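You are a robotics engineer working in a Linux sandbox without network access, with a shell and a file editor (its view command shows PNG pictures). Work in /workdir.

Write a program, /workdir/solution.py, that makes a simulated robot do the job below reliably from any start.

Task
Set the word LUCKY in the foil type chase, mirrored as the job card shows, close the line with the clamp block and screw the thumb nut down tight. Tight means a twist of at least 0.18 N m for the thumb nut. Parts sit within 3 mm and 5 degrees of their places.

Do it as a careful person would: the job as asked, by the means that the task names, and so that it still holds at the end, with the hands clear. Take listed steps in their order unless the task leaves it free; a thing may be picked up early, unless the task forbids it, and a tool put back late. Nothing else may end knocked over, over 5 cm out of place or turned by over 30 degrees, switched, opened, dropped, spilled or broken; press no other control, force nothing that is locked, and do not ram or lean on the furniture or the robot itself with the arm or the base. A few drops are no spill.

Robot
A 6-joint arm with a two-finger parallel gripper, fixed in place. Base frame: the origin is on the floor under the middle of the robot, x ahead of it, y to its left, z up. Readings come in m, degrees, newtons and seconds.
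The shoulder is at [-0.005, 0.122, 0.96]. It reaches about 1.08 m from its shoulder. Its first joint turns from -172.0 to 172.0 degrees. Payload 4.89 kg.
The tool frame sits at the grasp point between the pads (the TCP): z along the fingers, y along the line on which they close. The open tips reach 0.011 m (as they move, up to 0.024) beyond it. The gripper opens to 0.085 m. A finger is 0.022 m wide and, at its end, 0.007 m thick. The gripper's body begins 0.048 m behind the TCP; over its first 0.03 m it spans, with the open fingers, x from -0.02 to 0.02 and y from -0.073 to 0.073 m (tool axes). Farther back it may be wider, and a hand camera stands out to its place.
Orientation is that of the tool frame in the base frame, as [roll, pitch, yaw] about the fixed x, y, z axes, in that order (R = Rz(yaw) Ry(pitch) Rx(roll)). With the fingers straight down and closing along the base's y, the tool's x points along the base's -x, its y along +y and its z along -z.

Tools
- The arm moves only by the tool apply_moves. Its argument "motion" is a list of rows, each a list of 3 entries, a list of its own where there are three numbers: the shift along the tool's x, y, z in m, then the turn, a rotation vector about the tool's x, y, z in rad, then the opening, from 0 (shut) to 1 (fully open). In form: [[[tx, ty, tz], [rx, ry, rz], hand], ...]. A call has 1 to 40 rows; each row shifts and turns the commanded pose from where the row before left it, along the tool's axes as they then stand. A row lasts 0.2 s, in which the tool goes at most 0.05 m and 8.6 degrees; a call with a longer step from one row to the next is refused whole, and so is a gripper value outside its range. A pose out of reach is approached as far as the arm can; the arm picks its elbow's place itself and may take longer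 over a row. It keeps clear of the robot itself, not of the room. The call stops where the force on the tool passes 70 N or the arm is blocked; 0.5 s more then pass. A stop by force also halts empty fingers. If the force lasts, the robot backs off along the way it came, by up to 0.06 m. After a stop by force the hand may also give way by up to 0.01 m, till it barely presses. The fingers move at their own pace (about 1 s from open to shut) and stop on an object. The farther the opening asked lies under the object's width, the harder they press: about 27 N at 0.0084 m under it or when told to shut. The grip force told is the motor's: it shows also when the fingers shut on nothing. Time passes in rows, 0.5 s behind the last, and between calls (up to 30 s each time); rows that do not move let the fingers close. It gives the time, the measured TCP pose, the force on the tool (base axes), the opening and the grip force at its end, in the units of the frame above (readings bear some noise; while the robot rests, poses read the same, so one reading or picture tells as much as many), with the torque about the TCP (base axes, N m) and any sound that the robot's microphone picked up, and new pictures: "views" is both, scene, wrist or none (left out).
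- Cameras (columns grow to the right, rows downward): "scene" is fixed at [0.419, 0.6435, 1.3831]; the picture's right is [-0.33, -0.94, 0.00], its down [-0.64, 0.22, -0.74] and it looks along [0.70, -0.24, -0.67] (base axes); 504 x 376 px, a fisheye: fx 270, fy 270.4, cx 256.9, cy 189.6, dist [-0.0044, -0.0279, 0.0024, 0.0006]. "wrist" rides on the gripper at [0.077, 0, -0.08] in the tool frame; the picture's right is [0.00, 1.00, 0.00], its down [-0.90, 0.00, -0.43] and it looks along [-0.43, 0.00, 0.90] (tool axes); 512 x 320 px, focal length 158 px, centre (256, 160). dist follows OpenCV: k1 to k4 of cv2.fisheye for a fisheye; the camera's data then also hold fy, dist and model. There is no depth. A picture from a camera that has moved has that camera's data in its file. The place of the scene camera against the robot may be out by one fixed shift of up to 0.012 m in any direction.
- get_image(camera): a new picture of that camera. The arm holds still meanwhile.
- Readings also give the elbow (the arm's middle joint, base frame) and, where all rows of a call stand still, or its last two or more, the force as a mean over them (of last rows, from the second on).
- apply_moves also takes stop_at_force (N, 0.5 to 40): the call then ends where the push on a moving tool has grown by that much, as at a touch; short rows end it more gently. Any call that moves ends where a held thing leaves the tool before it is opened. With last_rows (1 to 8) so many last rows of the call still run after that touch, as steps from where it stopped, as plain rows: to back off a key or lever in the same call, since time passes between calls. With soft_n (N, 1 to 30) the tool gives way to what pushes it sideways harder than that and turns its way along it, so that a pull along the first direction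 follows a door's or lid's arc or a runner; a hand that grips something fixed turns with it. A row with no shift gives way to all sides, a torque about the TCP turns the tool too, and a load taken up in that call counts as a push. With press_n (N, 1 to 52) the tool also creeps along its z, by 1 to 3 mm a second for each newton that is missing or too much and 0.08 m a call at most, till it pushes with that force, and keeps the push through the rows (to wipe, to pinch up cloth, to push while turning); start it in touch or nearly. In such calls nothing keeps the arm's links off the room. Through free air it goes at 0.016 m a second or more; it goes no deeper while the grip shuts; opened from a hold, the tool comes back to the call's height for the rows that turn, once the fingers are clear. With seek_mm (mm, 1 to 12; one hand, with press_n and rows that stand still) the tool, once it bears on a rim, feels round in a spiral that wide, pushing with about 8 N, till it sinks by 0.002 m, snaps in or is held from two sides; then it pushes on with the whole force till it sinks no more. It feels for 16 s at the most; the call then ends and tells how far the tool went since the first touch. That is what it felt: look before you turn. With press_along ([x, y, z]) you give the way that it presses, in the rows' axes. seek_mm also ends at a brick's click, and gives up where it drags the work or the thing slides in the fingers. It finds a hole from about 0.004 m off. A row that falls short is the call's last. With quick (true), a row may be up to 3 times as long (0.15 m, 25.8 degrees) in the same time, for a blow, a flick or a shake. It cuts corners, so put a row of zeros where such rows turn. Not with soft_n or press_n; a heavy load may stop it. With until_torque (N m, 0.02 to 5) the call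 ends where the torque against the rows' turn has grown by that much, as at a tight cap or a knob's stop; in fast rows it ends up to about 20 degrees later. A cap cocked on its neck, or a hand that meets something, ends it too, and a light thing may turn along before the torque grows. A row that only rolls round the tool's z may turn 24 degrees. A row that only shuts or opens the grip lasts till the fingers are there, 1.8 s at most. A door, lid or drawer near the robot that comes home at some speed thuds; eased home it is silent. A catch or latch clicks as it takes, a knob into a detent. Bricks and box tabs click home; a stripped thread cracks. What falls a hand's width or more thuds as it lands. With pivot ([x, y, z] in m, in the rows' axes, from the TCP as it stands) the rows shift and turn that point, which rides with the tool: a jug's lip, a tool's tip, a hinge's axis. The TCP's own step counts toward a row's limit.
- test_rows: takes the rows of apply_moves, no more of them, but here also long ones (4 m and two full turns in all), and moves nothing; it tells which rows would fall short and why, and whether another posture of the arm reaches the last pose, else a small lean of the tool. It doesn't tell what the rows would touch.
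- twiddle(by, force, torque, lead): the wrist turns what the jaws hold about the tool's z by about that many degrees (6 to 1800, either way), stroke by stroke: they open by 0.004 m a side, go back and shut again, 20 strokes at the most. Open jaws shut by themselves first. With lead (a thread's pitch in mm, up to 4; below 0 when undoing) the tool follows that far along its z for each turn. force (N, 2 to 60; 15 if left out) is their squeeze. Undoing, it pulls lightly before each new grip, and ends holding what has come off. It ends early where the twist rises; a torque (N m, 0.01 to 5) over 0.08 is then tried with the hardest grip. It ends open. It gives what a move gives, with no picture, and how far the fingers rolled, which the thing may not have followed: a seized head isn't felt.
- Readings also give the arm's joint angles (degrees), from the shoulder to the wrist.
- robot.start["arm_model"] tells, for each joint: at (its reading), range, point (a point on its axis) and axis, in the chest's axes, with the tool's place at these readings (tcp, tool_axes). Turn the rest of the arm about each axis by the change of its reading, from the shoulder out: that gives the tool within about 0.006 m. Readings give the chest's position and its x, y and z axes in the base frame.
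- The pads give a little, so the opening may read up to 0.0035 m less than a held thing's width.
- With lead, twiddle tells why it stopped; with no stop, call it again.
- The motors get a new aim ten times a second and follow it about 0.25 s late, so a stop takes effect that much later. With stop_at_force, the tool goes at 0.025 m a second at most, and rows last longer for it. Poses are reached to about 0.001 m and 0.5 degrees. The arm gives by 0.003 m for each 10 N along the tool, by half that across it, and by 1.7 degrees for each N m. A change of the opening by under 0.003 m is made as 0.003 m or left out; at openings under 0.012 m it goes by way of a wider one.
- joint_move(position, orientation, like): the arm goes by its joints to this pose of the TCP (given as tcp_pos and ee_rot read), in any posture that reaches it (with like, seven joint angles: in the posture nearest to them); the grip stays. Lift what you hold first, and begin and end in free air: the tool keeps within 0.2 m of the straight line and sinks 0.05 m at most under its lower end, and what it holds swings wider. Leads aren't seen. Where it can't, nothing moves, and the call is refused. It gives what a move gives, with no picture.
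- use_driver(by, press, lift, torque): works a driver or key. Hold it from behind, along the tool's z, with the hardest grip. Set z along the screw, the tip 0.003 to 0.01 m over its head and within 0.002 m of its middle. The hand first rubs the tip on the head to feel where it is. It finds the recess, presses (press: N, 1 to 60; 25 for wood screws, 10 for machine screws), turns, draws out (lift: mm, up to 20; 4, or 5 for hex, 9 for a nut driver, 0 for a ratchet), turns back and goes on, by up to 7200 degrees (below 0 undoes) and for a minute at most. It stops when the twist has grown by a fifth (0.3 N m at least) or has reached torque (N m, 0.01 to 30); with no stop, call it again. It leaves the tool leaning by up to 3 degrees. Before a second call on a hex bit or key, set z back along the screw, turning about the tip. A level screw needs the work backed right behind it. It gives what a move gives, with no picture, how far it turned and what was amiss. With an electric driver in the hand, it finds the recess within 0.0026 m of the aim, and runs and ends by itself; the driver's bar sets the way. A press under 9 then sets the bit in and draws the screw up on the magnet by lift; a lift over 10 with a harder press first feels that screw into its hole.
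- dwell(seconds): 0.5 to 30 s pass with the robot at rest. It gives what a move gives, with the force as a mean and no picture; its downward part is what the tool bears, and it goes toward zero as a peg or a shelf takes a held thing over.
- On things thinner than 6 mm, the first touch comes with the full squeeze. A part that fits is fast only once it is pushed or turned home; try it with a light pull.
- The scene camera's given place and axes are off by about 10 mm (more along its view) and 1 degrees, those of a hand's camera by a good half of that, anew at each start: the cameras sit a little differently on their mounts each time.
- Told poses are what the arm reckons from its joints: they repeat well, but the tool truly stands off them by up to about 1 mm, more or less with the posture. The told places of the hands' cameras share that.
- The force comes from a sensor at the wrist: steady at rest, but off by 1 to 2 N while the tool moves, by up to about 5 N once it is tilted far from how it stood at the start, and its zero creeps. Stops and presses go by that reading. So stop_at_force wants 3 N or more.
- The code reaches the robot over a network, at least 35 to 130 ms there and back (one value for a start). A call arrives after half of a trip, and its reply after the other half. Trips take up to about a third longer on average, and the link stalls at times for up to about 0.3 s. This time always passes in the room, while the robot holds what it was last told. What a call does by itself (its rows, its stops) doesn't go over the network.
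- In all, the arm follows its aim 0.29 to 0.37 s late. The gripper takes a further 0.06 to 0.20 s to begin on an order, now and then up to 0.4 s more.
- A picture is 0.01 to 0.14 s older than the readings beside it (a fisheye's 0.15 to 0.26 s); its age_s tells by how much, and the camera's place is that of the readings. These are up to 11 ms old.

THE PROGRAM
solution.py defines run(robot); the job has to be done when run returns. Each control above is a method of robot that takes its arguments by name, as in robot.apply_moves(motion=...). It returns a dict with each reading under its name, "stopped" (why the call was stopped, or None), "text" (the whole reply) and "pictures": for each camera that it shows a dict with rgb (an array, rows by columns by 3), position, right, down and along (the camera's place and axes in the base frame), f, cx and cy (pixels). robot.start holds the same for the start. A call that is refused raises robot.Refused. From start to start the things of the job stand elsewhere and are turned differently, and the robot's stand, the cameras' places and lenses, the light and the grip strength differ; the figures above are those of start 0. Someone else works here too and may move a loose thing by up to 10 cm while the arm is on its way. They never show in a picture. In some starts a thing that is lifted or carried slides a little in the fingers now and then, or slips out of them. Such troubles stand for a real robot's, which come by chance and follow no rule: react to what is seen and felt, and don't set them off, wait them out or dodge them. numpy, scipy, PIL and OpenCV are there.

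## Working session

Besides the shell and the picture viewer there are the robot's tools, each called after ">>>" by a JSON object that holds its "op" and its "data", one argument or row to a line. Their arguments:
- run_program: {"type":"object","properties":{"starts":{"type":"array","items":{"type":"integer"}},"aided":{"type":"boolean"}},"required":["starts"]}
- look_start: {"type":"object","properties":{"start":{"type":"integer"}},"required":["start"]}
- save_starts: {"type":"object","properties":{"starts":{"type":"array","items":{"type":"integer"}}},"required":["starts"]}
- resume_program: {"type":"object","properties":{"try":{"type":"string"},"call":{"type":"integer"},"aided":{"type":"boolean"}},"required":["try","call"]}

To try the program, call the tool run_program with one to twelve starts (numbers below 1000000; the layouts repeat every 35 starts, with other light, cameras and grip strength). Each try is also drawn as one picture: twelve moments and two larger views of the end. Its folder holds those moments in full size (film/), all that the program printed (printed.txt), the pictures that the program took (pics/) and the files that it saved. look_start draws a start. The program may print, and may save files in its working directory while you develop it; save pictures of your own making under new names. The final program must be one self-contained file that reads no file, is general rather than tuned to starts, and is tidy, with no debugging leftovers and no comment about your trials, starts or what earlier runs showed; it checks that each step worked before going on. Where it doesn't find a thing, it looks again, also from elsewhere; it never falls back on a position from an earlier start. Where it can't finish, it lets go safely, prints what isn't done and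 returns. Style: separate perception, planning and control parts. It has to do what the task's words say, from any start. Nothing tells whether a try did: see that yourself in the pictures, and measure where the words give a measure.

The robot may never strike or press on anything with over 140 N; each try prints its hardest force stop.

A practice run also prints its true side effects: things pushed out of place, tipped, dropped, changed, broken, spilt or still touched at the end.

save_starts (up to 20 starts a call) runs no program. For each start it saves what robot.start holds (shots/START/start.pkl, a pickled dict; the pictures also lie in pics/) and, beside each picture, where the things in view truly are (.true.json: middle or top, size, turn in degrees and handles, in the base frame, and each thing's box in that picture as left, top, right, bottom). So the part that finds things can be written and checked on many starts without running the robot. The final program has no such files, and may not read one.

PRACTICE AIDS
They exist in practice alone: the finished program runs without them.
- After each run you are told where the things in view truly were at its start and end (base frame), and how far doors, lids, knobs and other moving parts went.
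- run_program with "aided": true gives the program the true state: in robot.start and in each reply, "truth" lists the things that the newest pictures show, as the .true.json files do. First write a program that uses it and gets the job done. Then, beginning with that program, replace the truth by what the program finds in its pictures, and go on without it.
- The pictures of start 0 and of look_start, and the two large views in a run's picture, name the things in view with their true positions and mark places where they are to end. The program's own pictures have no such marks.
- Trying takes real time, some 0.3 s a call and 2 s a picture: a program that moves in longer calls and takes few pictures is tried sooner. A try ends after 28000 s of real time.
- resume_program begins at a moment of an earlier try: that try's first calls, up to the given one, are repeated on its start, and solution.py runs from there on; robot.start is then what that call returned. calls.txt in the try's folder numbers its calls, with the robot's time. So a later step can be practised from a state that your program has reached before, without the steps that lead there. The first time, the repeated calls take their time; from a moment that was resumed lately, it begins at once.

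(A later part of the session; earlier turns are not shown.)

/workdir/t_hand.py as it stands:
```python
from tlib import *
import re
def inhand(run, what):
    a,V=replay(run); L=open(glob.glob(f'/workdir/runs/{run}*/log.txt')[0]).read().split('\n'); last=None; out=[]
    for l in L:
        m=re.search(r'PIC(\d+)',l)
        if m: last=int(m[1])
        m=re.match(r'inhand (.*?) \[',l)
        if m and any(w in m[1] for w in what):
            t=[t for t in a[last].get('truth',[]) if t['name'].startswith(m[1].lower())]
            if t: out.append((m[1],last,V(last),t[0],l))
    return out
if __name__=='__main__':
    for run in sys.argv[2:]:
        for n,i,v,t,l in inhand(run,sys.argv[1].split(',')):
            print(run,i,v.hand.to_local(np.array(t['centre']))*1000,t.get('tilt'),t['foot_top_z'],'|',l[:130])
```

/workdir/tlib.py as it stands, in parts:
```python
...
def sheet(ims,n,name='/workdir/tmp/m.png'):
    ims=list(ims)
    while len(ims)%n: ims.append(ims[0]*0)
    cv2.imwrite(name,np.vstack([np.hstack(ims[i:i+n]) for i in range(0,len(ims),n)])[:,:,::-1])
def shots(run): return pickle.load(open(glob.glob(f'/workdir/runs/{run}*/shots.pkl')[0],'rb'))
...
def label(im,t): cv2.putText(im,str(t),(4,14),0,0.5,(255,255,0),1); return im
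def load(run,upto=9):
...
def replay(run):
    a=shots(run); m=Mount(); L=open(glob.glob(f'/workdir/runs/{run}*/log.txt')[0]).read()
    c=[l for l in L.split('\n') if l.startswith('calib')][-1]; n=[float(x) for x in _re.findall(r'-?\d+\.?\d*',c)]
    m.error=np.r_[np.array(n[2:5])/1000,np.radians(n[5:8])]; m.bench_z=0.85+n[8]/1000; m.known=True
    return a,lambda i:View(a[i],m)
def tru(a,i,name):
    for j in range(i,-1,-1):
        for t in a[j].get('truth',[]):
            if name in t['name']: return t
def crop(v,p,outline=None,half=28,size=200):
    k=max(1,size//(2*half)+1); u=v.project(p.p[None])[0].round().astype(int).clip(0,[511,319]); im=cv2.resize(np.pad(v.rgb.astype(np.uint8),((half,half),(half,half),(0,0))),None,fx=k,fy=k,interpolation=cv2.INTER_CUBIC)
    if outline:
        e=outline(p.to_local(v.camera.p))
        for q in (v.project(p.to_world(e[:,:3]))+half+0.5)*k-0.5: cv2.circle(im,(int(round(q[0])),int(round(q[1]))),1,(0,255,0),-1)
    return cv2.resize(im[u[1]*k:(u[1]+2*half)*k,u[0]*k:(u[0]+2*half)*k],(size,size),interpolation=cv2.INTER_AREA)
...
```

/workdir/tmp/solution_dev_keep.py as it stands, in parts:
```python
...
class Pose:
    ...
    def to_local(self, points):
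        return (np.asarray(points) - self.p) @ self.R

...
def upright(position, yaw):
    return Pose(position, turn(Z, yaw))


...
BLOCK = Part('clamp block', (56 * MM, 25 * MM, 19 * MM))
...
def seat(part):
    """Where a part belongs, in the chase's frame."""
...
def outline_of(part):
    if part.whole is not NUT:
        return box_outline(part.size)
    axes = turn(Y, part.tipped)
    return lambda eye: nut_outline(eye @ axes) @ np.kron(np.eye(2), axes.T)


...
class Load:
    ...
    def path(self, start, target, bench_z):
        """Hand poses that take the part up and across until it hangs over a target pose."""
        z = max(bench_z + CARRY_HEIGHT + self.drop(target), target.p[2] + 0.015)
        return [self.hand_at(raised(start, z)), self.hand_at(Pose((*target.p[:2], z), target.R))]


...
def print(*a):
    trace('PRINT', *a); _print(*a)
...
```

```bash
cd /workdir && cat > tmp/v1.py <<'E'
import sys; sys.path.insert(0,'/workdir')
from t_hand import *
ims=[]
for run,ks in (('023_start29',(0,2,8,11)),('023_start30',(0,1,2,4))):
    H=inhand(run,['clamp'])
    for k in ks:
        n,i,v,t,l=H[k]
        p=upright(t['centre'],t['turned']) if 'turned' in t else None
        if p is None: print(t); break
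        ims.append(label(crop(v,p,outline_of(BLOCK),half=60,size=360),f'{run[-2:]} {i}'))
sheet(ims,4)
E
python tmp/v1.py
```

```text
{'name': 'clamp block', 'centre': [0.624, -0.049, 0.921], 'size': [0.056, 0.025, 0.019], 'yaw': -135.0, 'tilt': 0, 'foot_top_z': [0.912, 0.931]}
{'name': 'clamp block', 'centre': [0.587, -0.014, 0.92], 'size': [0.056, 0.025, 0.019], 'yaw': -135.0, 'tilt': 0, 'foot_top_z': [0.911, 0.93]}Traceback (most recent call last):
  File "/workdir/tmp/v1.py", line 11, in <module>
    sheet(ims,4)
    ~~~~~^^^^^^^
  File "/workdir/tlib.py", line 17, in sheet
    cv2.imwrite(name,np.vstack([np.hstack(ims[i:i+n]) for i in range(0,len(ims),n)])[:,:,::-1])
                     ~~~~~~~~~^^^^^^^^^^^^^^^^^^^^^^^^^^^^^^^^^^^^^^^^^^^^^^^^^^^^^^
    return _nx.concatenate(arrs, 0, dtype=dtype, casting=casting)
           ~~~~~~~~~~~~~~~^^^^^^^^^^^^^^^^^^^^^^^^^^^^^^^^^^^^^^^
ValueError: need at least one array to concatenate
```

```bash
cd /workdir && sed -i "s/p=upright(t\['centre'\],t\['turned'\]) if 'turned' in t else None/p=upright(t['centre'],t['yaw'])/" tmp/v1.py && python tmp/v1.py
```

```text
(no output)
```

View /workdir/tmp/m.png

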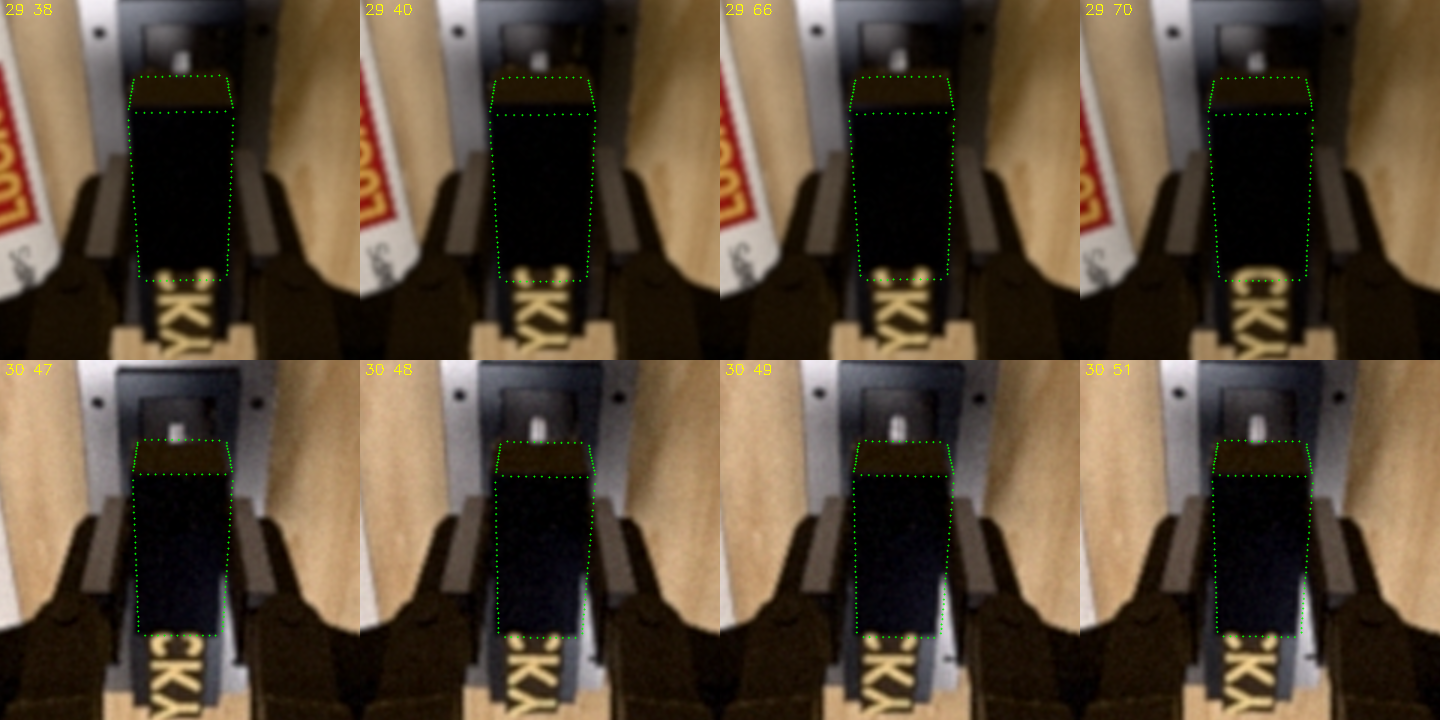

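```bash
cd /workdir && grep -v "^   #" runs/023_start29/log.txt | awk '/sightings clamp/{f=1} f' | head -14 | cut -c1-200; python - <<'E'
import sys; sys.path.insert(0,'/workdir')
from tlib import *
a,V=replay('023_start29')
for i in range(33,75):
    t=[t for t in a[i].get('truth',[]) if 'clamp' in t['name']]; c=[t for t in a[i].get('truth',[]) if 'chase' in t['name']]
    print(i,[(x['centre'],x['yaw'],x['tilt']) for x in t+c])
E
grep -n "lower clamp" -B4 runs/023_start29/log.txt | tail -24 | cut -c1-220
```

```text
sightings clamp block [(array([ 436., -195.,  884.]), 0, 0.69), (array([618., -54., 871.]), 0, 0.47), (array([ 378., -125.,  884.]), 0, 0.2)]
sightings clamp block [(array([ 430., -204.,  858.]), 0, 0.66), (array([ 346., -122.,  858.]), 0, 0.29), (array([570., -89., 884.]), 0, 0.27)]
sightings clamp block [(array([ 429., -204.,  858.]), 0, 0.86), (array([406., -73., 884.]), 0, 0.48), (array([ 418., -193.,  858.]), 0, 0.22)]
  solve [56. 25. 19.] 0 [ 429.38 -204.4   858.19] 133.6 ground -1.395 tilt 0.0 0.765
sightings clamp block [(array([ 430., -204.,  858.]), 0, 0.62), (array([ 420., -200.,  858.]), 0, 0.06), (array([ 441., -216.,  858.]), 0, 0.05)]
  solve [56. 25. 19.] 0 [ 429.56 -204.33  858.19] 134.0 ground -1.811 tilt 0.0 0.718
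hole 1.704
plan clamp block 0 [ 429.56 -204.33  858.19] 0 seat [ 0.   0.  26.4] 0.0 0.0 0.037
track clamp block [0.04 0.01 0.  ] -1.111 0.828
pick -0.189
inhand clamp block [ 2.78 -0.44  0.  ] [-0.    1.17  0.  ] 0.284
follow [-0.   0.9  0. ] -0.411 0.518
lower clamp block 0 0 err [ 0.1   0.68 24.8 ] -0.103 T [ 0.05 -0.02  0.02]
inhand clamp block [ 3.06 -0.33  0.  ] [-0.    0.99 -0.  ] 0.233
33 [([0.43, -0.203, 0.859], 133.0, 0), ([0.658, -0.014, 0.87], -135.0, 0)]
34 [([0.43, -0.203, 0.859], 133.0, 0), ([0.658, -0.014, 0.87], -135.0, 0)]
35 [([0.43, -0.203, 0.859], 133.0, 0), ([0.658, -0.014, 0.87], -135.0, 0)]
36 [([0.43, -0.203, 0.859], 133.0, 0), ([0.658, -0.014, 0.87], -135.0, 0)]
37 [([0.43, -0.203, 0.859], 133.0, 0), ([0.658, -0.014, 0.87], -135.0, 0)]
38 [([0.624, -0.049, 0.921], -135.0, 0), ([0.658, -0.014, 0.87], -135.0, 0)]
39 [([0.623, -0.049, 0.922], -136.0, 0), ([0.658, -0.014, 0.87], -135.0, 0)]
40 [([0.623, -0.049, 0.922], -135.0, 0), ([0.658, -0.014, 0.87], -135.0, 0)]
41 [([0.623, -0.049, 0.922], -135.0, 0), ([0.658, -0.014, 0.87], -135.0, 0)]
42 [([0.623, -0.049, 0.922], -135.0, 0), ([0.658, -0.014, 0.87], -135.0, 0)]
43 [([0.623, -0.049, 0.922], -136.0, 0), ([0.658, -0.014, 0.87], -135.0, 0)]
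44 [([0.622, -0.05, 0.922], -136.0, 0), ([0.658, -0.014, 0.87], -135.0, 0)]
45 [([0.622, -0.05, 0.922], -136.0, 0), ([0.658, -0.014, 0.87], -135.0, 0)]
46 [([0.703, -0.019, 0.987], 178.0, 15), ([0.658, -0.014, 0.87], -135.0, 0)]
47 [([0.547, -0.121, 0.922], 178.0, 1), ([0.658, -0.014, 0.87], -135.0, 0)]
48 [([0.547, -0.121, 0.859], 178.0, 0), ([0.658, -0.014, 0.87], -135.0, 0)]
49 [([0.547, -0.121, 0.859], 178.0, 0), ([0.658, -0.014, 0.87], -135.0, 0)]
50 [([0.547, -0.121, 0.859], 178.0, 0), ([0.658, -0.014, 0.87], -135.0, 0)]
51 [([0.547, -0.121, 0.859], 178.0, 0), ([0.658, -0.014, 0.87], -135.0, 0)]
52 [([0.547, -0.121, 0.859], 178.0, 0), ([0.658, -0.014, 0.87], -135.0, 0)]
53 [([0.547, -0.121, 0.926], 178.0, 14), ([0.658, -0.014, 0.87], -135.0, 0)]
54 [([0.546, -0.121, 0.859], 178.0, 0), ([0.658, -0.014, 0.87], -135.0, 0)]
55 [([0.546, -0.121, 0.859], 178.0, 0), ([0.658, -0.014, 0.87], -135.0, 0)]
56 [([0.546, -0.121, 0.859], 178.0, 0), ([0.658, -0.014, 0.87], -135.0, 0)]
57 [([0.546, -0.121, 0.859], 178.0, 0), ([0.658, -0.014, 0.87], -135.0, 0)]
58 [([0.546, -0.121, 0.859], 178.0, 0), ([0.658, -0.014, 0.87], -135.0, 0)]
59 [([0.552, -0.121, 0.924], 178.0, 17), ([0.658, -0.014, 0.87], -135.0, 0)]
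60 [([0.55, -0.121, 0.859], 178.0, 0), ([0.658, -0.014, 0.87], -135.0, 0)]
61 [([0.55, -0.121, 0.859], 178.0, 0), ([0.658, -0.014, 0.87], -135.0, 0)]
62 [([0.55, -0.121, 0.859], 178.0, 0), ([0.658, -0.014, 0.87], -135.0, 0)]
63 [([0.55, -0.121, 0.859], 178.0, 0), ([0.658, -0.014, 0.87], -135.0, 0)]
64 [([0.55, -0.121, 0.859], 178.0, 0), ([0.658, -0.014, 0.87], -135.0, 0)]
65 [([0.55, -0.121, 0.859], 178.0, 0), ([0.658, -0.014, 0.87], -135.0, 0)]
66 [([0.623, -0.048, 0.921], -135.0, 0), ([0.658, -0.014, 0.87], -135.0, 0)]
67 [([0.624, -0.049, 0.922], -135.0, 0), ([0.658, -0.014, 0.87], -135.0, 0)]
68 [([0.623, -0.048, 0.917], -135.0, 0), ([0.658, -0.014, 0.87], -135.0, 0)]
69 [([0.704, -0.018, 0.986], 179.0, 15), ([0.658, -0.014, 0.87], -135.0, 0)]
70 [([0.624, -0.047, 0.917], -135.0, 0), ([0.658, -0.014, 0.87], -135.0, 0)]
71 [([0.623, -0.048, 0.922], -135.0, 0), ([0.658, -0.014, 0.87], -135.0, 0)]
72 [([0.626, -0.047, 0.875], -135.0, 0), ([0.658, -0.014, 0.87], -135.0, 0)]
73 [([0.626, -0.047, 0.875], -135.0, 0), ([0.658, -0.014, 0.87], -135.0, 0)]
74 [([0.626, -0.047, 0.875], -135.0, 0), ([0.658, -0.014, 0.87], -135.0, 0)]
--
288-inhand clamp block [ 2.   -1.37  0.  ] [-0.    1.92 -0.  ] 0.262
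289-follow [-0.07  0.63  0.  ] 0.315 0.504
290-   #196 apply 3 t 379.2 [624.5 -48.1 933.1] [-179.8    0.  -135.3] F [ 0.2  0.3 -2.6] T [-0.04  0.03  0.02] op 25.1 
291-   #197 apply 19 t 382.6 [624.9 -48.  910.9] [-179.9    0.1 -134.8] F [ 0.8  0.7 -2.7] T [-0.02  0.01  0.02] op 25.1  FSTOP
292:lower clamp block 0 0 err [-0.67  0.44  9.9 ] 0.117 T [ 0.01 -0.02  0.02]
--
294-inhand clamp block [ 2.08 -0.29  0.01] [ 0.  2. -0.] 0.219
295-follow [-0.   -0.12  0.  ] -0.463 0.48
296-   #199 apply 3 t 385.8 [623.8 -47.4 933.5] [-179.9    0.1 -135.3] F [-0.1 -0.2 -2.1] T [ 0.03 -0.01  0.04] op 25.1 
297-   #200 apply 19 t 388.2 [624.  -47.1 921. ] [-179.9    0.1 -135.3] F [ 1.1  0.6 -2.3] T [0.01 0.06 0.02] op 25.1  FSTOP
298:lower clamp block 0 0 err [-0.66 -0.34 20.  ] 0.08 T [-0.05 -0.04  0.02]
--
305-inhand clamp block [ 4.3  -1.54 -0.  ] [0. 0. 0.] 0.083
306-follow [0.44 0.39 0.  ] 0.1 0.508
307-   #205 apply 3 t 398.4 [623.2 -47.8 928.8] [-180.    -0.2 -135.2] F [-0.4  0.2 -2.6] T [-0.03 -0.05  0.03] op 25.1 
308-   #206 apply 19 t 399.9 [623.  -47.8 925.9] [ 179.9   -0.2 -135.2] F [-0.5  0.3 -1.7] T [-0.05 -0.04  0.03] op 25.1  FSTOP
309:lower clamp block 0 -0.7 err [ 0.58  0.15 29.4 ] -0.168 T [ 0.06 -0.01  0.03]
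--
311-inhand clamp block [ 1.67 -1.53  0.  ] [0. 0. 0.] 0.198
312-follow [-0.01 -0.09  0.  ] 0.073 0.509
313-   #208 apply 3 t 402.9 [625.3 -46.7 933.1] [-180.    -0.2 -135.2] F [ 0.6 -0.5 -1.9] T [0.06 0.09 0.01] op 25.1 
314-   #209 apply 19 t 407.4 [624.5 -47.3 901.1] [ 179.9    0.1 -134.8] F [-0.3  0.  -2.6] T [-0.01 -0.03  0.03] op 25.1  FSTOP
315:lower clamp block -1.2 0 err [ 0.38  0.19 -0.3 ] 0.16 T [0.03 0.01 0.03]
```

```bash
cd /workdir && for r in runs/02[0-3]_start*; do echo -n "${r#runs/}: "; grep -E "^(lower clamp|inhand clamp|seated clamp|push)" $r/log.txt | awk '/clamp/{f=1} f' | python -c "
import sys,re
out=[]
for l in sys.stdin:
    n=[float(x) for x in re.findall(r'-?\d+\.?\d*',l)]
    if l.startswith('inhand') and not out: out.append('ih(%.1f s%.2f)'%(n[0],n[-1]))
    if l.startswith('lower'): out.append('[%g,%g:%.0f]'%(n[0],n[1],n[4]))
    if l.startswith('push'): out.append('push%.1f'%n[0])
    if l.startswith('seated'): out.append('seat(%.1f,%.1f s%.2f)'%(n[0],n[1],n[-1]))
print(' '.join(out))"; done
```

```text
020_start19: ih(-1.3 s1.00) [0,0:-1] push2.0 seat(-1.3,-0.1 s0.83) seat(-0.7,0.6 s0.06) seat(-2.8,-0.2 s0.24) seat(-4.7,4.4 s0.07)
020_start2: ih(-0.0 s1.07) [0,0:2] push0.1 seat(-4.2,-0.0 s0.42) seat(1.0,0.2 s0.66) seat(-1.2,-0.6 s0.08) seat(1.1,0.4 s0.22) seat(-0.4,1.1 s0.13)
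020_start21: ih(2.4 s0.93) [0,0:0] push1.2 seat(-0.6,0.0 s0.68) seat(-0.7,0.6 s0.18) seat(-3.4,0.4 s0.23) seat(-1.3,3.8 s0.03)
020_start25: 
020_start33: ih(-1.0 s0.97) [0,0:-0] push0.6 seat(-0.5,0.3 s0.67) seat(-1.0,-1.1 s0.23) seat(-3.7,0.0 s0.34) seat(-1.6,0.6 s0.17)
020_start9: ih(-0.7 s1.17) [0,0:-1] push1.3 seat(-1.6,-0.6 s0.53) seat(-1.1,-0.4 s0.15) seat(-3.1,0.6 s0.21) seat(-0.4,2.1 s0.08)
021_start10: 
021_start11: ih(-1.4 s0.99) [0,0:22] [0,0:22] [0,0.7:22] [0,-0.7:22] [-1.2,0:22] [1.2,0:22] [-2.4,0:-2] push1.3 seat(-2.6,0.3 s0.67)
021_start13: ih(-1.6 s0.93) [0,0:0] push0.9 seat(-0.5,-0.3 s0.52)
021_start25: ih(2.3 s0.63) [0,0:0] push0.4 seat(-0.9,0.3 s0.45)
021_start3: ih(-0.6 s1.02) [0,0:0] push0.5 seat(0.1,0.7 s0.46)
021_start4: ih(0.1 s0.84) [0,0:-2] push1.0 seat(-1.2,0.6 s0.75)
021_start6: ih(-2.2 s1.02) [0,0:-0] push1.3 seat(-1.6,0.6 s0.45)
021_start7: 
022_start10: ih(0.5 s0.73) [0,0:0] push0.5 seat(-1.0,0.2 s0.49)
022_start14: ih(-1.2 s0.99) [0,0:0] push0.9 seat(-0.5,-0.1 s0.51)
022_start15: ih(0.8 s1.02) [0,0:0] push0.6 seat(-0.6,0.2 s0.65)
022_start16: ih(-0.4 s1.02) [0,0:0] push0.8 seat(-1.1,-0.5 s0.69)
022_start17: ih(1.0 s0.89) [0,0:-0] push0.6 seat(-0.6,-0.5 s0.50)
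022_start18: ih(0.1 s0.85) [0,0:0] push0.3 seat(-0.9,0.5 s0.57)
022_start20: ih(1.8 s0.80) [0,0:0] push1.1 seat(-1.4,-0.5 s0.60)
022_start7: ih(1.3 s0.97) [0,0:0] push0.5 seat(2.9,0.4 s0.42)
023_start22: ih(-0.5 s1.04) [0,0:1] push0.6 seat(-1.3,-0.3 s0.50)
023_start23: ih(-2.1 s1.05) [0,0:0] push0.6 seat(-1.0,1.2 s0.59)
023_start24: ih(-0.1 s0.92) [0,0:0] push0.3 seat(-0.5,-0.3 s0.54)
023_start26: ih(-1.0 s1.09) [0,0:-0] push0.9 seat(-0.4,-0.4 s0.76)
023_start27: ih(1.9 s0.64) [0,0:0] push0.2 seat(-1.2,0.3 s0.54)
023_start28: ih(-0.7 s0.90) [0,0:-0] push1.2 seat(-1.3,-0.1 s0.71)
023_start29: ih(2.8 s0.28) [0,0:25] [0,0:25] [0,0.7:24] [0,-0.7:25] [-1.2,0:24] [1.2,0:25] [-2.4,0:25] [0,0:10] [0,0:20] [0,-0.7:29] [-1.2,0:-0] push1.0 seat(-1.9,0.5 s0.26)
023_start30: ih(3.2 s0.62) [0,0:10] [0,0:9] [0,0.7:10] [0,-0.7:9] [-1.2,0:3] push0.1 seat(-2.5,0.2 s0.65)
023_start31: ih(-0.4 s0.81) [0,0:0] push0.3 seat(-1.6,0.4 s0.61)
023_start32: ih(-0.2 s0.87) [0,0:0] push1.1 seat(-0.7,0.1 s0.55)
023_start34: ih(0.4 s0.67) [0,0:0] push1.0 seat(-1.3,0.4 s0.65)
```

```bash
cd /workdir && cat > tmp/v2.py <<'E'
import sys; sys.path.insert(0,'/workdir')
from t_hand import *
import os
rows=[]
for r in sorted(glob.glob('runs/02[0-3]_start*')):
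    run=os.path.basename(r)
    a=pickle.load(open(r+'/shots.pkl','rb')); n=len(a)-1
    c,b,L,nut=[tru(a,n,k) for k in ('type chase','clamp block','letter l','thumb nut')]
    if not (c and b and L and nut) or abs(b['centre'][2]-0.875)>0.001: continue
    ch=upright(c['centre'],c['yaw'])
    # first in-hand picture: true block in hand frame, and estimate
    log=open(r+'/log.txt').read().split('\n')
    H=[]
    last=None
    for l in log:
        m=re.search(r'PIC(\d+)',l)
        if m: last=int(m[1])
        if l.startswith('inhand clamp'): H.append(last)
    t=tru(a,H[1] if len(H)>1 and H[1]==H[0]+1 else H[0],'clamp block')
    rows.append([*ch.to_local(np.array(b['centre']))[:2]*1000,ch.to_local(np.array(L['centre']))[0]*1000,ch.to_local(np.array(nut['centre']))[0]*1000])
    print(run,np.array(rows[-1]), 'second carry', ch.to_local(np.array(t['centre']))[:2]*1000 if len(H)>1 else '')
print(np.mean(rows,0),np.std(rows,0))
E
python tmp/v2.py
```

```text
020_start19 [45.96 -0.71  8.49 58.69] second carry 
020_start2 [46.67 -0.    9.19 59.4 ] second carry 
020_start21 [45.25 -0.    8.49 58.69] second carry 
020_start33 [46.67  0.    9.19 58.69] second carry 
020_start9 [45.25 -0.    8.49 57.98] second carry 
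021_start11 [45.96 -0.71  8.49 57.98] second carry [49.5 -0. ]
021_start13 [45.96 -0.71  9.19 58.69] second carry 
021_start25 [46.  0.  9. 59.] second carry 
021_start3 [45.96  0.71  8.49 57.98] second carry 
021_start4 [45.97  0.1   8.48 58.69] second carry 
021_start6 [45.96 -0.71  8.49 58.69] second carry 
022_start10 [45.96 -0.71  8.49 58.69] second carry 
022_start14 [45.96 -0.71  9.19 59.4 ] second carry 
022_start15 [46.  0.  8. 58.] second carry 
022_start16 [45.25 -0.    8.49 57.98] second carry 
022_start17 [45.25 -0.    8.49 57.98] second carry 
022_start18 [45.25 -0.    8.49 57.98] second carry 
022_start20 [45.96 -0.71  8.49 57.98] second carry 
022_start7 [45.25 -0.    8.49 57.98] second carry 
023_start22 [46.22 -0.69  8.59 58.41] second carry 
023_start23 [45.96  0.71  8.49 58.69] second carry 
023_start24 [45.25 -1.41  7.78 57.98] second carry 
023_start26 [45.25 -0.    8.49 57.98] second carry 
023_start27 [45.96 -0.71  9.19 58.69] second carry 
023_start28 [45.25  0.    8.49 58.69] second carry 
023_start29 [45.25 -0.    8.49 57.98] second carry [48.08 -0.  ]
023_start30 [46.67 -0.    8.49 57.98] second carry [46.67 -0.  ]
023_start31 [45.96  0.71  8.49 58.69] second carry 
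023_start32 [45.96  0.71  9.19 58.69] second carry 
023_start34 [45.25 -0.    8.49 57.98] second carry 
[45.78 -0.16  8.61 58.41] [0.45 0.51 0.34 0.44]
```

```bash
cd /workdir && grep -E "^(follow|lower|settle)" runs/023_start29/log.txt | cut -c1-120 | head -48; python - <<'E'
import sys; sys.path.insert(0,'/workdir')
from tlib import *
a,V=replay('023_start29')
ch=upright([0.658,-0.014,0.85],-135)
for i in list(range(38,46))+[66,67,68,70,71]:
    t=tru(a,i,'clamp'); print(i, ch.to_local(np.array(a[i]['tcp_pos']))*1000, ch.to_local(np.array(t['centre']))*1000, tru(a,i,'chase')['centre'])
E
```

```text
settle [(array([657.27, -14.86, 848.74]), 45.17, 0.57), (array([657.12, -14.96, 848.74]), -134.88, 0.9)]
settle [(array([657.19, -14.98, 848.69]), 44.99, 0.6), (array([656.92, -15.23, 848.69]), -135.02, 0.95)]
follow [-0.03 -0.17  0.  ] 0.13 0.489
lower letter Y 0 0 err [ 0.25 -0.28 -1.67] -0.11 T [-0.01 -0.06  0.01]
follow [ 0.97 -0.28  0.  ] 0.026 0.499
follow [-1.7   0.34  0.  ] -0.132 0.502
lower letter K 0 0 err [0.1  0.14 0.55] 0.096 T [-0.   -0.03  0.03]
follow [ 0.15 -0.06  0.  ] 0.093 0.485
follow [0.41 0.24 0.  ] -0.15 0.616
lower letter C 0 0 err [-0.07  0.27 -1.62] -0.141 T [ 0.05 -0.01  0.02]
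follow [-0.2  -0.21  0.  ] 0.033 0.578
follow [0.31 0.08 0.  ] -0.015 0.568
lower letter U 0 0 err [-0.07  0.17  1.32] -0.165 T [-0.    0.07  0.02]
follow [ 0.07 -0.16  0.  ] 0.22 0.601
follow [-0.04  0.65  0.  ] -0.571 0.55
lower letter L 0 0 err [-0.07  0.38 -0.6 ] -0.014 T [-0.05 -0.06  0.04]
follow [ 0.08 -0.36  0.  ] 0.2 0.596
follow [-0.   0.9  0. ] -0.411 0.518
lower clamp block 0 0 err [ 0.1   0.68 24.8 ] -0.103 T [ 0.05 -0.02  0.02]
follow [ 0.29 -0.6   0.  ] 0.783 0.489
lower clamp block 0 0 err [-0.19 -0.06 24.6 ] -0.086 T [0.   0.08 0.01]
follow [0.18 0.32 0.  ] -0.19 0.488
lower clamp block 0 0.7 err [ 0.49  0.07 24.2 ] 0.104 T [0.01 0.   0.01]
follow [-0.13 -0.22  0.  ] -0.039 0.482
lower clamp block 0 -0.7 err [-0.66 -0.25 24.8 ] 0.143 T [0.03 0.01 0.02]
follow [0.22 0.37 0.  ] -0.473 0.513
lower clamp block -1.2 0 err [ 0.61  0.19 24.2 ] -0.184 T [-0.01  0.04  0.01]
follow [ 0.06 -0.22  0.  ] 0.039 0.461
lower clamp block 1.2 0 err [-0.29  0.12 24.8 ] -0.223 T [ 0.06 -0.03  0.02]
follow [1.29 0.98 0.  ] -0.538 0.47
lower clamp block -2.4 0 err [ 0.39  0.18 24.6 ] 0.315 T [-0.    0.08  0.02]
follow [-0.97 -2.31  0.  ] 1.653 0.398
follow [-0.07  0.63  0.  ] 0.315 0.504
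lower clamp block 0 0 err [-0.67  0.44  9.9 ] 0.117 T [ 0.01 -0.02  0.02]
follow [-0.   -0.12  0.  ] -0.463 0.48
lower clamp block 0 0 err [-0.66 -0.34 20.  ] 0.08 T [-0.05 -0.04  0.02]
follow [0.56 0.24 0.  ] 0.074 0.437
follow [0.44 0.39 0.  ] 0.1 0.508
lower clamp block 0 -0.7 err [ 0.58  0.15 29.4 ] -0.168 T [ 0.06 -0.01  0.03]
follow [-0.01 -0.09  0.  ] 0.073 0.509
lower clamp block -1.2 0 err [ 0.38  0.19 -0.3 ] 0.16 T [0.03 0.01 0.03]
follow [1.65 0.78 0.  ] 0.001 0.462
lower thumb nut 0 0 err [-0.12 -0.32  5.9 ] 0.358 T [ 0.08 -0.06  0.02]
follow [-1.86 -1.04  0.  ] -0.383 0.702
follow [-0.01 -0.01  0.  ] 0.001 0.704
follow [-0. -0.  0.] -0.0 0.704
follow [ 0. -0.  0.] 0.0 0.704
follow [-0.  0.  0.] 0.0 0.704
38 [47.87  0.49 96.3 ] [48.79  0.71 71.  ] [0.658, -0.014, 0.87]
39 [48.44  0.35 96.5 ] [49.5 -0.  72. ] [0.658, -0.014, 0.87]
40 [49.14 -0.07 96.7 ] [49.5 -0.  72. ] [0.658, -0.014, 0.87]
41 [49.07  0.28 96.5 ] [49.5 -0.  72. ] [0.658, -0.014, 0.87]
42 [48.08  0.28 96.8 ] [49.5 -0.  72. ] [0.658, -0.014, 0.87]
43 [48.01  0.35 96.7 ] [49.5 -0.  72. ] [0.658, -0.014, 0.87]
44 [49.14 -0.07 96.3 ] [50.91 -0.   72.  ] [0.658, -0.014, 0.87]
45 [50.06  0.28 96.5 ] [50.91 -0.   72.  ] [0.658, -0.014, 0.87]
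66 [48.58 -0.64 96.9 ] [48.79 -0.71 71.  ] [0.658, -0.014, 0.87]
67 [48.08  0.42 97.7 ] [48.79  0.71 72.  ] [0.658, -0.014, 0.87]
68 [48.44 -0.64 92.4 ] [48.79 -0.71 67.  ] [0.658, -0.014, 0.87]
70 [47.31 -0.92 92.7 ] [47.38 -0.71 67.  ] [0.658, -0.014, 0.87]
71 [48.3  -0.35 97.6 ] [48.79 -0.71 72.  ] [0.658, -0.014, 0.87]
```

```bash
cd /workdir && for r in runs/02[0-3]_start*; do echo -n "${r#runs/}: "; python - $r <<'E'
import sys,re,numpy as np
L=open(sys.argv[1]+'/log.txt').read().split('\n')
f=np.array([[float(x) for x in re.findall(r'-?\d+\.?\d*(?:e-?\d+)?',l)] for l in L if l.startswith('follow')])
s=[re.findall(r'\d\.\d+(?=\))',l)[-3:] for l in L if l.startswith('settle')][-1]
ih=[float(l.split()[-1]) for l in L if l.startswith('inhand letter')]
st=[float(l.split()[-1]) for l in L if l.startswith('seated letter')]
sn=[float(l.split()[-1]) for l in L if l.startswith('seated thumb')]
print('n',len(f),'min %.2f med %.2f'%(f[:,-1].min(),np.median(f[:,-1])),'sd xy yaw',f[:,[0,1,3]].std(0).round(2),'inhand min %.2f'%min(ih),'seated min %.2f'%min(st), 'nut',sn, [l[6:40] for l in L if l.startswith('PRINT')])
E
done
```

```text
020_start19: n 24 min 0.65 med 0.67 sd xy yaw [0.27 0.23 0.14] inhand min 0.77 seated min -1.38 nut [0.98, 0.892] ['Not seen in place at the end: clam']
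020_start2: n 26 min 0.64 med 0.73 sd xy yaw [0.25 0.3  0.22] inhand min 0.88 seated min -1.38 nut [0.921, 0.884] ['Not seen in place at the end: clam']
020_start21: n 29 min 0.68 med 0.74 sd xy yaw [0.27 0.13 0.12] inhand min 0.78 seated min -1.38 nut [1.075, 0.823] ['Not seen in place at the end: clam']
020_start25: n 11 min 0.66 med 0.69 sd xy yaw [0.26 0.19 0.17] inhand min 0.92 seated min 1.00 nut [] ['Not done: clamp block, thumb nut (']
020_start33: n 23 min 0.69 med 0.71 sd xy yaw [0.23 0.24 0.1 ] inhand min 0.92 seated min 0.99 nut [0.92, 0.957] ['Not seen in place at the end: clam']
020_start9: n 29 min 0.71 med 0.75 sd xy yaw [0.27 0.18 0.19] inhand min 0.72 seated min -1.38 nut [0.971, 0.867] ['Not seen in place at the end: clam']
021_start10: n 10 min 0.67 med 0.72 sd xy yaw [0.37 0.24 0.1 ] inhand min 0.81 seated min 1.01 nut [] ['Not done: clamp block, thumb nut (']
021_start11: n 29 min 0.55 med 0.66 sd xy yaw [0.47 0.39 0.31] inhand min 0.31 seated min -1.38 nut [0.969] ['Done: the word is set, the line cl']
021_start13: n 19 min 0.70 med 0.80 sd xy yaw [0.23 0.09 0.09] inhand min 0.95 seated min 1.00 nut [0.982] ['Done: the word is set, the line cl']
021_start25: n 18 min 0.64 med 0.67 sd xy yaw [0.32 0.22 0.09] inhand min 0.93 seated min 1.00 nut [1.003] ['Done: the word is set, the line cl']
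021_start3: n 21 min 0.65 med 0.73 sd xy yaw [0.24 0.17 0.06] inhand min 0.78 seated min 1.03 nut [1.014] ['Done: the word is set, the line cl']
021_start4: n 20 min 0.60 med 0.69 sd xy yaw [0.27 0.45 0.23] inhand min 0.79 seated min 0.75 nut [0.407, 0.33, 1.02] ['Done: the word is set, the line cl']
021_start6: n 19 min 0.70 med 0.75 sd xy yaw [0.2  0.2  0.04] inhand min 0.85 seated min -1.38 nut [1.114] ['Done: the word is set, the line cl']
021_start7: n 8 min 0.70 med 0.72 sd xy yaw [0.25 0.12 0.06] inhand min 1.00 seated min 1.05 nut [] ['Not done: letter L, clamp block, t']
022_start10: n 19 min 0.63 med 0.74 sd xy yaw [0.25 0.15 0.16] inhand min 0.83 seated min -1.38 nut [1.066] ['Done: the word is set, the line cl']
022_start14: n 19 min 0.73 med 0.79 sd xy yaw [0.29 0.2  0.14] inhand min 0.92 seated min -1.38 nut [0.955] ['Done: the word is set, the line cl']
022_start15: n 19 min 0.66 med 0.75 sd xy yaw [0.29 0.13 0.11] inhand min 0.98 seated min -1.38 nut [0.851] ['Done: the word is set, the line cl']
022_start16: n 19 min 0.69 med 0.77 sd xy yaw [0.27 0.11 0.1 ] inhand min 0.98 seated min 1.01 nut [1.114] ['Done: the word is set, the line cl']
022_start17: n 19 min 0.69 med 0.77 sd xy yaw [0.21 0.13 0.13] inhand min 0.98 seated min -1.38 nut [0.741] ['Done: the word is set, the line cl']
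022_start18: n 22 min 0.67 med 0.70 sd xy yaw [0.34 0.22 0.11] inhand min 0.93 seated min 1.02 nut [0.834] ['Done: the word is set, the line cl']
022_start20: n 19 min 0.64 med 0.73 sd xy yaw [0.32 0.16 0.11] inhand min 0.98 seated min -1.38 nut [0.953] ['Done: the word is set, the line cl']
022_start7: n 23 min 0.69 med 0.74 sd xy yaw [0.22 0.18 0.12] inhand min 0.99 seated min -1.38 nut [1.071] ['Done: the word is set, the line cl']
023_start22: n 17 min 0.41 med 0.74 sd xy yaw [0.91 1.08 0.54] inhand min 0.77 seated min 0.99 nut [] ['Not done: thumb nut (the thumb nut']
023_start23: n 19 min 0.65 med 0.72 sd xy yaw [0.24 0.08 0.07] inhand min 0.41 seated min -1.38 nut [0.765] ['Done: the word is set, the line cl']
023_start24: n 24 min 0.70 med 0.73 sd xy yaw [0.25 0.44 0.29] inhand min 1.00 seated min -1.38 nut [1.026] ['Done: the word is set, the line cl']
023_start26: n 19 min 0.70 med 0.75 sd xy yaw [0.27 0.2  0.18] inhand min 0.96 seated min -1.38 nut [0.883] ['Done: the word is set, the line cl']
023_start27: n 20 min 0.61 med 0.67 sd xy yaw [0.31 0.25 0.1 ] inhand min 0.83 seated min -1.38 nut [0.778] ['Done: the word is set, the line cl']
023_start28: n 18 min 0.70 med 0.74 sd xy yaw [0.26 0.22 0.1 ] inhand min 0.84 seated min 1.00 nut [0.844] ['Done: the word is set, the line cl']
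023_start29: n 30 min 0.40 med 0.51 sd xy yaw [0.67 0.61 0.41] inhand min 0.52 seated min 0.82 nut [0.862] ['Done: the word is set, the line cl']
023_start30: n 23 min 0.55 med 0.67 sd xy yaw [0.28 0.71 0.67] inhand min 0.84 seated min -1.38 nut [0.821] ['Done: the word is set, the line cl']
023_start31: n 19 min 0.65 med 0.73 sd xy yaw [0.2  0.13 0.07] inhand min 0.93 seated min -1.38 nut [0.972] ['Done: the word is set, the line cl']
023_start32: n 19 min 0.68 med 0.74 sd xy yaw [0.25 0.15 0.12] inhand min 0.93 seated min -1.38 nut [0.866] ['Done: the word is set, the line cl']
023_start34: n 20 min 0.50 med 0.69 sd xy yaw [0.52 0.56 0.55] inhand min 0.81 seated min -1.38 nut [0.917] ['Done: the word is set, the line cl']
```

```bash
cd /workdir && cat src/b_camera.py; cat src/c_tglyph.py; ls shots | wc -l
```

```text
# ======================================================================== perception: camera

class Mount:
    """The error of the wrist camera's told pose, and the bench's height and hue as it sees them."""

    def __init__(self):
        self.error = np.zeros(6)
        self.bench_z = NOMINAL_BENCH_Z
        self.wood_warmth, self.warmth_spread = 0.48, 0.22
        self.known = False


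def measured_pose(reading):
    return Pose(reading['tcp_pos'],
                Rotation.from_euler('xyz', reading['ee_rot'], degrees=True).as_matrix())


class View:
    """One wrist picture, with the poses of camera and hand."""

    def __init__(self, reading, mount):
        picture = reading['pictures']['wrist']
        self.mount = mount
        self.rgb = np.asarray(picture['rgb'], np.float32)
        axes = np.column_stack([picture['right'], picture['down'], picture['along']])
        self.told = Pose(picture['position'], Rotation.from_matrix(axes).as_matrix())
        self.f = picture['f']
        self.centre = np.array([picture['cx'], picture['cy']]) - 0.5
        self.hand, self.opening = measured_pose(reading), reading['opening']
        smooth = np.log(cv2.GaussianBlur(self.rgb, (0, 0), 0.6) + 12)
        self.tones = np.dstack([smooth[..., 1], smooth[..., 0] - smooth[..., 2],
                                smooth[..., 0] - smooth[..., 1]])
        self.correct()
        self.mask_gripper()
        self.tints = self.tones - self.bench_tones()
        self.wood = np.all(np.abs(self.tints) < (0.6, 0.2, 0.12), axis=2).astype(np.uint8)
        self.brass = (self.tints @ (0, 1, -2) > 0.25).astype(np.uint8)

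    def correct(self):
        self.camera = self.told.nudged(self.mount.error)

    def project(self, points):
        local = self.camera.to_local(points)
        return self.f * local[..., :2] / np.maximum(local[..., 2:], MM) + self.centre

    def on_plane(self, pixels, z):
        flat = (np.asarray(pixels, float) - self.centre) / self.f
        rays = np.concatenate([flat, np.ones_like(flat[..., :1])], -1) @ self.camera.R.T
        return self.camera.p + rays * (z - self.camera.p[2]) / np.minimum(rays[..., 2:], -0.05)

    def mask_gripper(self):
        """Marks the pixels that the gripper leaves clear."""
        self.clear = np.zeros(self.rgb.shape[:2], np.uint8)
        self.clear[2:int(self.centre[1] + 0.78 * self.f), 2:-2] = 1
        tip, inner = tip_reach(self.opening), self.opening / 2
        pad = box_corners((-0.0115, inner, tip - 0.04), (0.0115, inner + 0.011, tip))
        links = np.vstack([
            box_corners((-0.02, inner - 0.003, tip - 0.046), (0.02, inner + 0.028, tip - 0.04)),
            box_corners((-0.02, 0.004, -0.07), (0.02, 0.085, -0.055))])
        for side in (1, -1):
            for points in (pad, links):
                self.hide(self.hand.to_world(points * (1, side, 1)), 1 if self.mount.known else 14)

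    def hide(self, points, margin):
        hull = cv2.convexHull(np.clip(self.project(points), -5000, 5000).round().astype(np.int32))
        cv2.fillConvexPoly(self.clear, hull, 0)
        cv2.polylines(self.clear, [hull], True, 0, 2 * margin)

    def without(self, placed):
        """The same view with the parts at the given poses masked out."""
        view = copy.copy(self)
        view.clear = self.clear.copy()
        for part, pose in placed.items():
            view.hide(part.corners(pose), 1)
        return view

    def is_clear(self, pixels):
        return sample(self.clear, pixels, order=0) > 0

    def is_steep(self, points, degrees):
        sight = self.camera.p - points
        return sight[..., 2] > np.cos(np.radians(degrees)) * np.linalg.norm(sight, axis=-1)

    def seen(self, image, points, order=1):
        """The image's values at those of the points that are in sight."""
        pixels = self.project(points)
        return sample(image, pixels[self.is_clear(pixels)], order)

    def share(self, mask, points):
        """How much of the points in sight the mask covers."""
        values = self.seen(mask, points, order=0)
        return float(values.mean()) if len(values) else 0.0

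    def rectify(self, image, plane, interpolation=cv2.INTER_LINEAR):
        """The image as it falls on a grid of world points."""
        pixels = np.clip(self.project(plane), -9, 9999).astype(np.float32)
        return cv2.remap(image, pixels, None, interpolation)

    def bench_tones(self):
        """The tones of the wooden bench in this picture: light, and about as warm as wood."""
        tones, warmth = self.tones[self.clear > 0][::5], self.mount.wood_warmth
        warm = tones[(np.abs(tones[:, 1] - warmth) < self.mount.warmth_spread) & (tones[:, 2] < 0.4)]
        if len(warm) < 200:
            return np.array([np.percentile(tones[:, 0], 80), warmth, 0.4 * warmth])
        return np.median(warm[warm[:, 0] >= np.percentile(warm[:, 0], 30)], axis=0)


def sample(image, pixels, order=1):
    where = np.moveaxis(pixels[..., ::-1], -1, 0)
    if image.ndim == 2:
        return map_coordinates(image, where, order=order)
    return np.stack([map_coordinates(image[..., k], where, order=order)
                     for k in range(image.shape[2])], -1)


def plane_grid(centre, z, radius, step):
    """A level grid of world points; columns run along x and rows along y."""
    ticks = np.arange(-round(radius / step), round(radius / step) + 1) * step
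    x, y = np.meshgrid(centre[0] + ticks, centre[1] + ticks)
    return np.dstack([x, y, np.full_like(x, z)])


def grain(view, plane):
    """The wood's fine pattern on the grid, and where it is seen well."""
    seen = view.rectify(cv2.erode(view.wood & view.clear, None), plane, cv2.INTER_NEAREST)
    seen = (seen * view.is_steep(plane, 54)).astype('f4')
    shade = view.rectify(np.log(view.rgb[..., 1:].mean(2) + 10), plane, cv2.INTER_CUBIC) * seen
    fine, broad = (cv2.GaussianBlur(shade, (0, 0), s) / (cv2.GaussianBlur(seen, (0, 0), s) + 1e-4)
                   for s in (1, 5))
    return (fine - broad) * seen, seen


def match_grain(first, second, plane, reach, half=12):
    """Pairs of grid points that show the same patch of wood, each with a 2 x 2 weight."""
    (pattern, seen), (other, other_seen) = first, second
    step = plane[0, 1, 0] - plane[0, 0, 0]
    reach = int(reach / step)
    usable = cv2.erode(seen * other_seen, np.ones((2 * half + 1,) * 2))
    wide, pairs = half + reach, []
    ticks = range(wide, len(plane) - wide, half)
    for row, col in ((r, c) for r in ticks for c in ticks if usable[r, c]):
        patch = pattern[row - half:row + half + 1, col - half:col + half + 1]
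        window = other[row - wide:row + wide + 1, col - wide:col + wide + 1]
        scores = cv2.matchTemplate(window, patch, cv2.TM_CCOEFF_NORMED)
        _, best, _, (i, j) = cv2.minMaxLoc(scores)
        if best < 0.7 or not (0 < i < 2 * reach and 0 < j < 2 * reach):
            continue
        s = scores[j - 1:j + 2, i - 1:i + 2].astype(float)
        slope = np.array([s[1, 2] - s[1, 0], s[2, 1] - s[0, 1]]) / 2
        mixed = (s[0, 2] + s[2, 0] - s[0, 0] - s[2, 2]) / 4
        bend = np.array([[3 * s[1, 1] - s[1].sum(), mixed], [mixed, 3 * s[1, 1] - s[:, 1].sum()]])
        sharpness, axes = np.linalg.eigh(bend)
        if sharpness[0] > 0.002:
            shift = np.array([i, j]) - reach + np.clip(np.linalg.solve(bend, slope), -1, 1)
            pairs.append((plane[row, col], plane[row, col] + np.append(shift * step, 0),
                          (axes * np.sqrt(sharpness / 0.2)).T))
    return [np.array(column) for column in zip(*pairs)]


def calibrate(mount, views, centre):
    """Fits the mount so that the wood's grain agrees between the views; True if it does."""
    def adopt(state):
        mount.error, mount.bench_z = state[:6], NOMINAL_BENCH_Z + state[6]
        for view in views:
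            view.correct()

    def misfit(state):
        adopt(state)
        gaps = [np.einsum('nij,nj->ni', weights,
                          (a.on_plane(in_a, mount.bench_z) - b.on_plane(in_b, mount.bench_z))[:, :2])
                for a, b, in_a, in_b, weights in matches]
        return np.concatenate([gap.ravel() / tolerance for gap in gaps] + [state / spread])

    spread = np.array([0.01] * 3 + [0.02] * 3 + [0.01])
    state = np.append(mount.error, mount.bench_z - NOMINAL_BENCH_Z)
    for reach, tolerance in ((0.022, 2 * MM), (0.007, 0.6 * MM), (0.004, 0.3 * MM)):
        plane = plane_grid(centre, mount.bench_z, 0.36, 1.3 * MM)
        grains = [grain(view, plane) for view in views]
        matches = []
        for i, a in enumerate(views):
            for j, b in enumerate(views[:i]):
                found = match_grain(grains[i], grains[j], plane, reach)
                if found:
                    matches.append((a, b, a.project(found[0]), b.project(found[1]), found[2]))
        fit = least_squares(misfit, state, loss='cauchy', x_scale=spread)
        state = fit.x
        adopt(state)
    doubt = np.sqrt(np.diag(np.linalg.pinv(fit.jac.T @ fit.jac)))
    mount.known = bool(np.sum(np.abs(fit.fun) < 1) > 150 and np.median(np.abs(fit.fun)) < 1
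                       and doubt[:3].max() < 0.7 * MM)
    trace('calib', len(fit.fun) // 2, np.median(np.abs(fit.fun)), state[:3] * 1000, np.degrees(state[3:6]), state[6] * 1000, doubt * 1000)  #DBG
    for view in views:
        view.mask_gripper()
    return mount.known


# ======================================================================== perception: letters

@lru_cache(maxsize=None)
def letter_face(letter, step, margin):
    """A grid of points on the type's top, and how far each lies outside the ink."""
    half = TYPES[letter].half
    x, y = (np.arange(-n, n + 1) * step for n in ((half[:2] - margin) // step))
    points = np.dstack([*np.meshgrid(x, y), np.full((len(y), len(x)), half[2] - 0.2 * MM)])
    outside = np.full(points.shape[:2], 1.0)
    for stroke in FONT[letter][1]:
        corners = np.array(stroke) * MM
        for a, b in zip(corners, corners[1:]):
            along, offsets = unit(b - a), points[..., :2] - (a + b) / 2
            past_end = np.abs(offsets @ along) - np.linalg.norm(b - a) / 2 - 0.9 * MM
            beside = np.abs(offsets @ (-along[1], along[0])) - 1.6 * MM
            outside = np.minimum(outside, np.maximum(past_end, beside))
    return points, outside


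def ink(outside, view, point):
    """The letter as blurred as the view shows it at that point."""
    pixel = np.linalg.norm(point - view.camera.p) / view.f
    return 1 / (1 + np.exp(outside / (0.4 * pixel)))


def standardised(values):
    return (values - values.mean()) / (values.std() + 1e-6)


class Glyph:
    """Compares a type's letter with what one view shows near a pose."""

    def __init__(self, view, part, pose):
        points, outside = letter_face(part.letter, 0.7 * MM, 0.6 * MM)
        sight = points - pose.to_local(view.camera.p)
        behind = points[..., :2] - sight[..., :2] * RELIEF / sight[..., 2:]
        seen = np.all(np.abs(behind) < part.half[:2] - 0.9 * MM, axis=2) & (sight[..., 2] < 0)
        seen &= view.is_clear(view.project(pose.to_world(points)))
        self.view, self.points, self.enough = view, points[seen], seen.mean() > 0.55
        self.expected = standardised(ink(outside[seen], view, pose.p)) if self.enough else None

    def misfit(self, pose):
        shades = sample(self.view.rgb[..., 1], self.view.project(pose.to_world(self.points)))
        return (standardised(shades) - self.expected) / np.sqrt(2 * len(shades))

    def match(self, pose):
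        return float(1 - np.sum(self.misfit(pose) ** 2)) if self.enough else 0.0


def fit_letter(views, part, pose, free=ON_BENCH):
    """Moves the pose until the letter lies on the one in the pictures."""
    def moved(values):
        return pose.nudged(free_step(free, values - 1))

    def misfit(values):
        return np.concatenate([0.003 * (values - 1)]
                              + [glyph.misfit(moved(values)) for glyph in glyphs if glyph.enough])

    glyphs = [Glyph(view, part, pose) for view in views]
    return moved(least_squares(misfit, np.ones(len(free)), diff_step=0.1, xtol=1e-3, max_nfev=25).x)


def scan_letter(view, part, centre, radius, count, step=1.2 * MM):
    """Rough poses, at the height of the centre, at which the letter matches best."""
    points, outside = letter_face(part.letter, step, 1.5 * MM)
    template = ink(outside, view, centre).astype('f4')
    grid = plane_grid((0, 0), points[0, 0, 2], radius, step)
    found = []
    for yaw in np.arange(0, 90, 11.25):
        frame = upright(centre, yaw)
        plane = frame.to_world(grid)
        image = view.rectify(view.rgb[..., 1], plane)
        usable = view.rectify(view.clear, plane, cv2.INTER_NEAREST) * view.is_steep(plane, 58)
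        for quarter in range(4):
            turned = np.rot90(template, -quarter).copy()
            scores = cv2.matchTemplate(image, turned, cv2.TM_CCOEFF_NORMED)
            rows, cols = (n // 2 for n in turned.shape)
            scores *= cv2.erode(usable, np.ones((9, 9)))[rows:-rows, cols:-cols]
            found += [(scores[row, col], upright((*plane[row + rows, col + cols, :2], centre[2]),
                                                 yaw + 90 * quarter))
                      for row, col in peaks(scores, 2, 0.015 / step)]
    poses = []
    for _, pose in sorted(found, key=lambda entry: -entry[0]):
        if all(apart(pose.p, other.p) > 0.012 for other in poses):
            poses.append(pose)
    return poses[:count]
35
```

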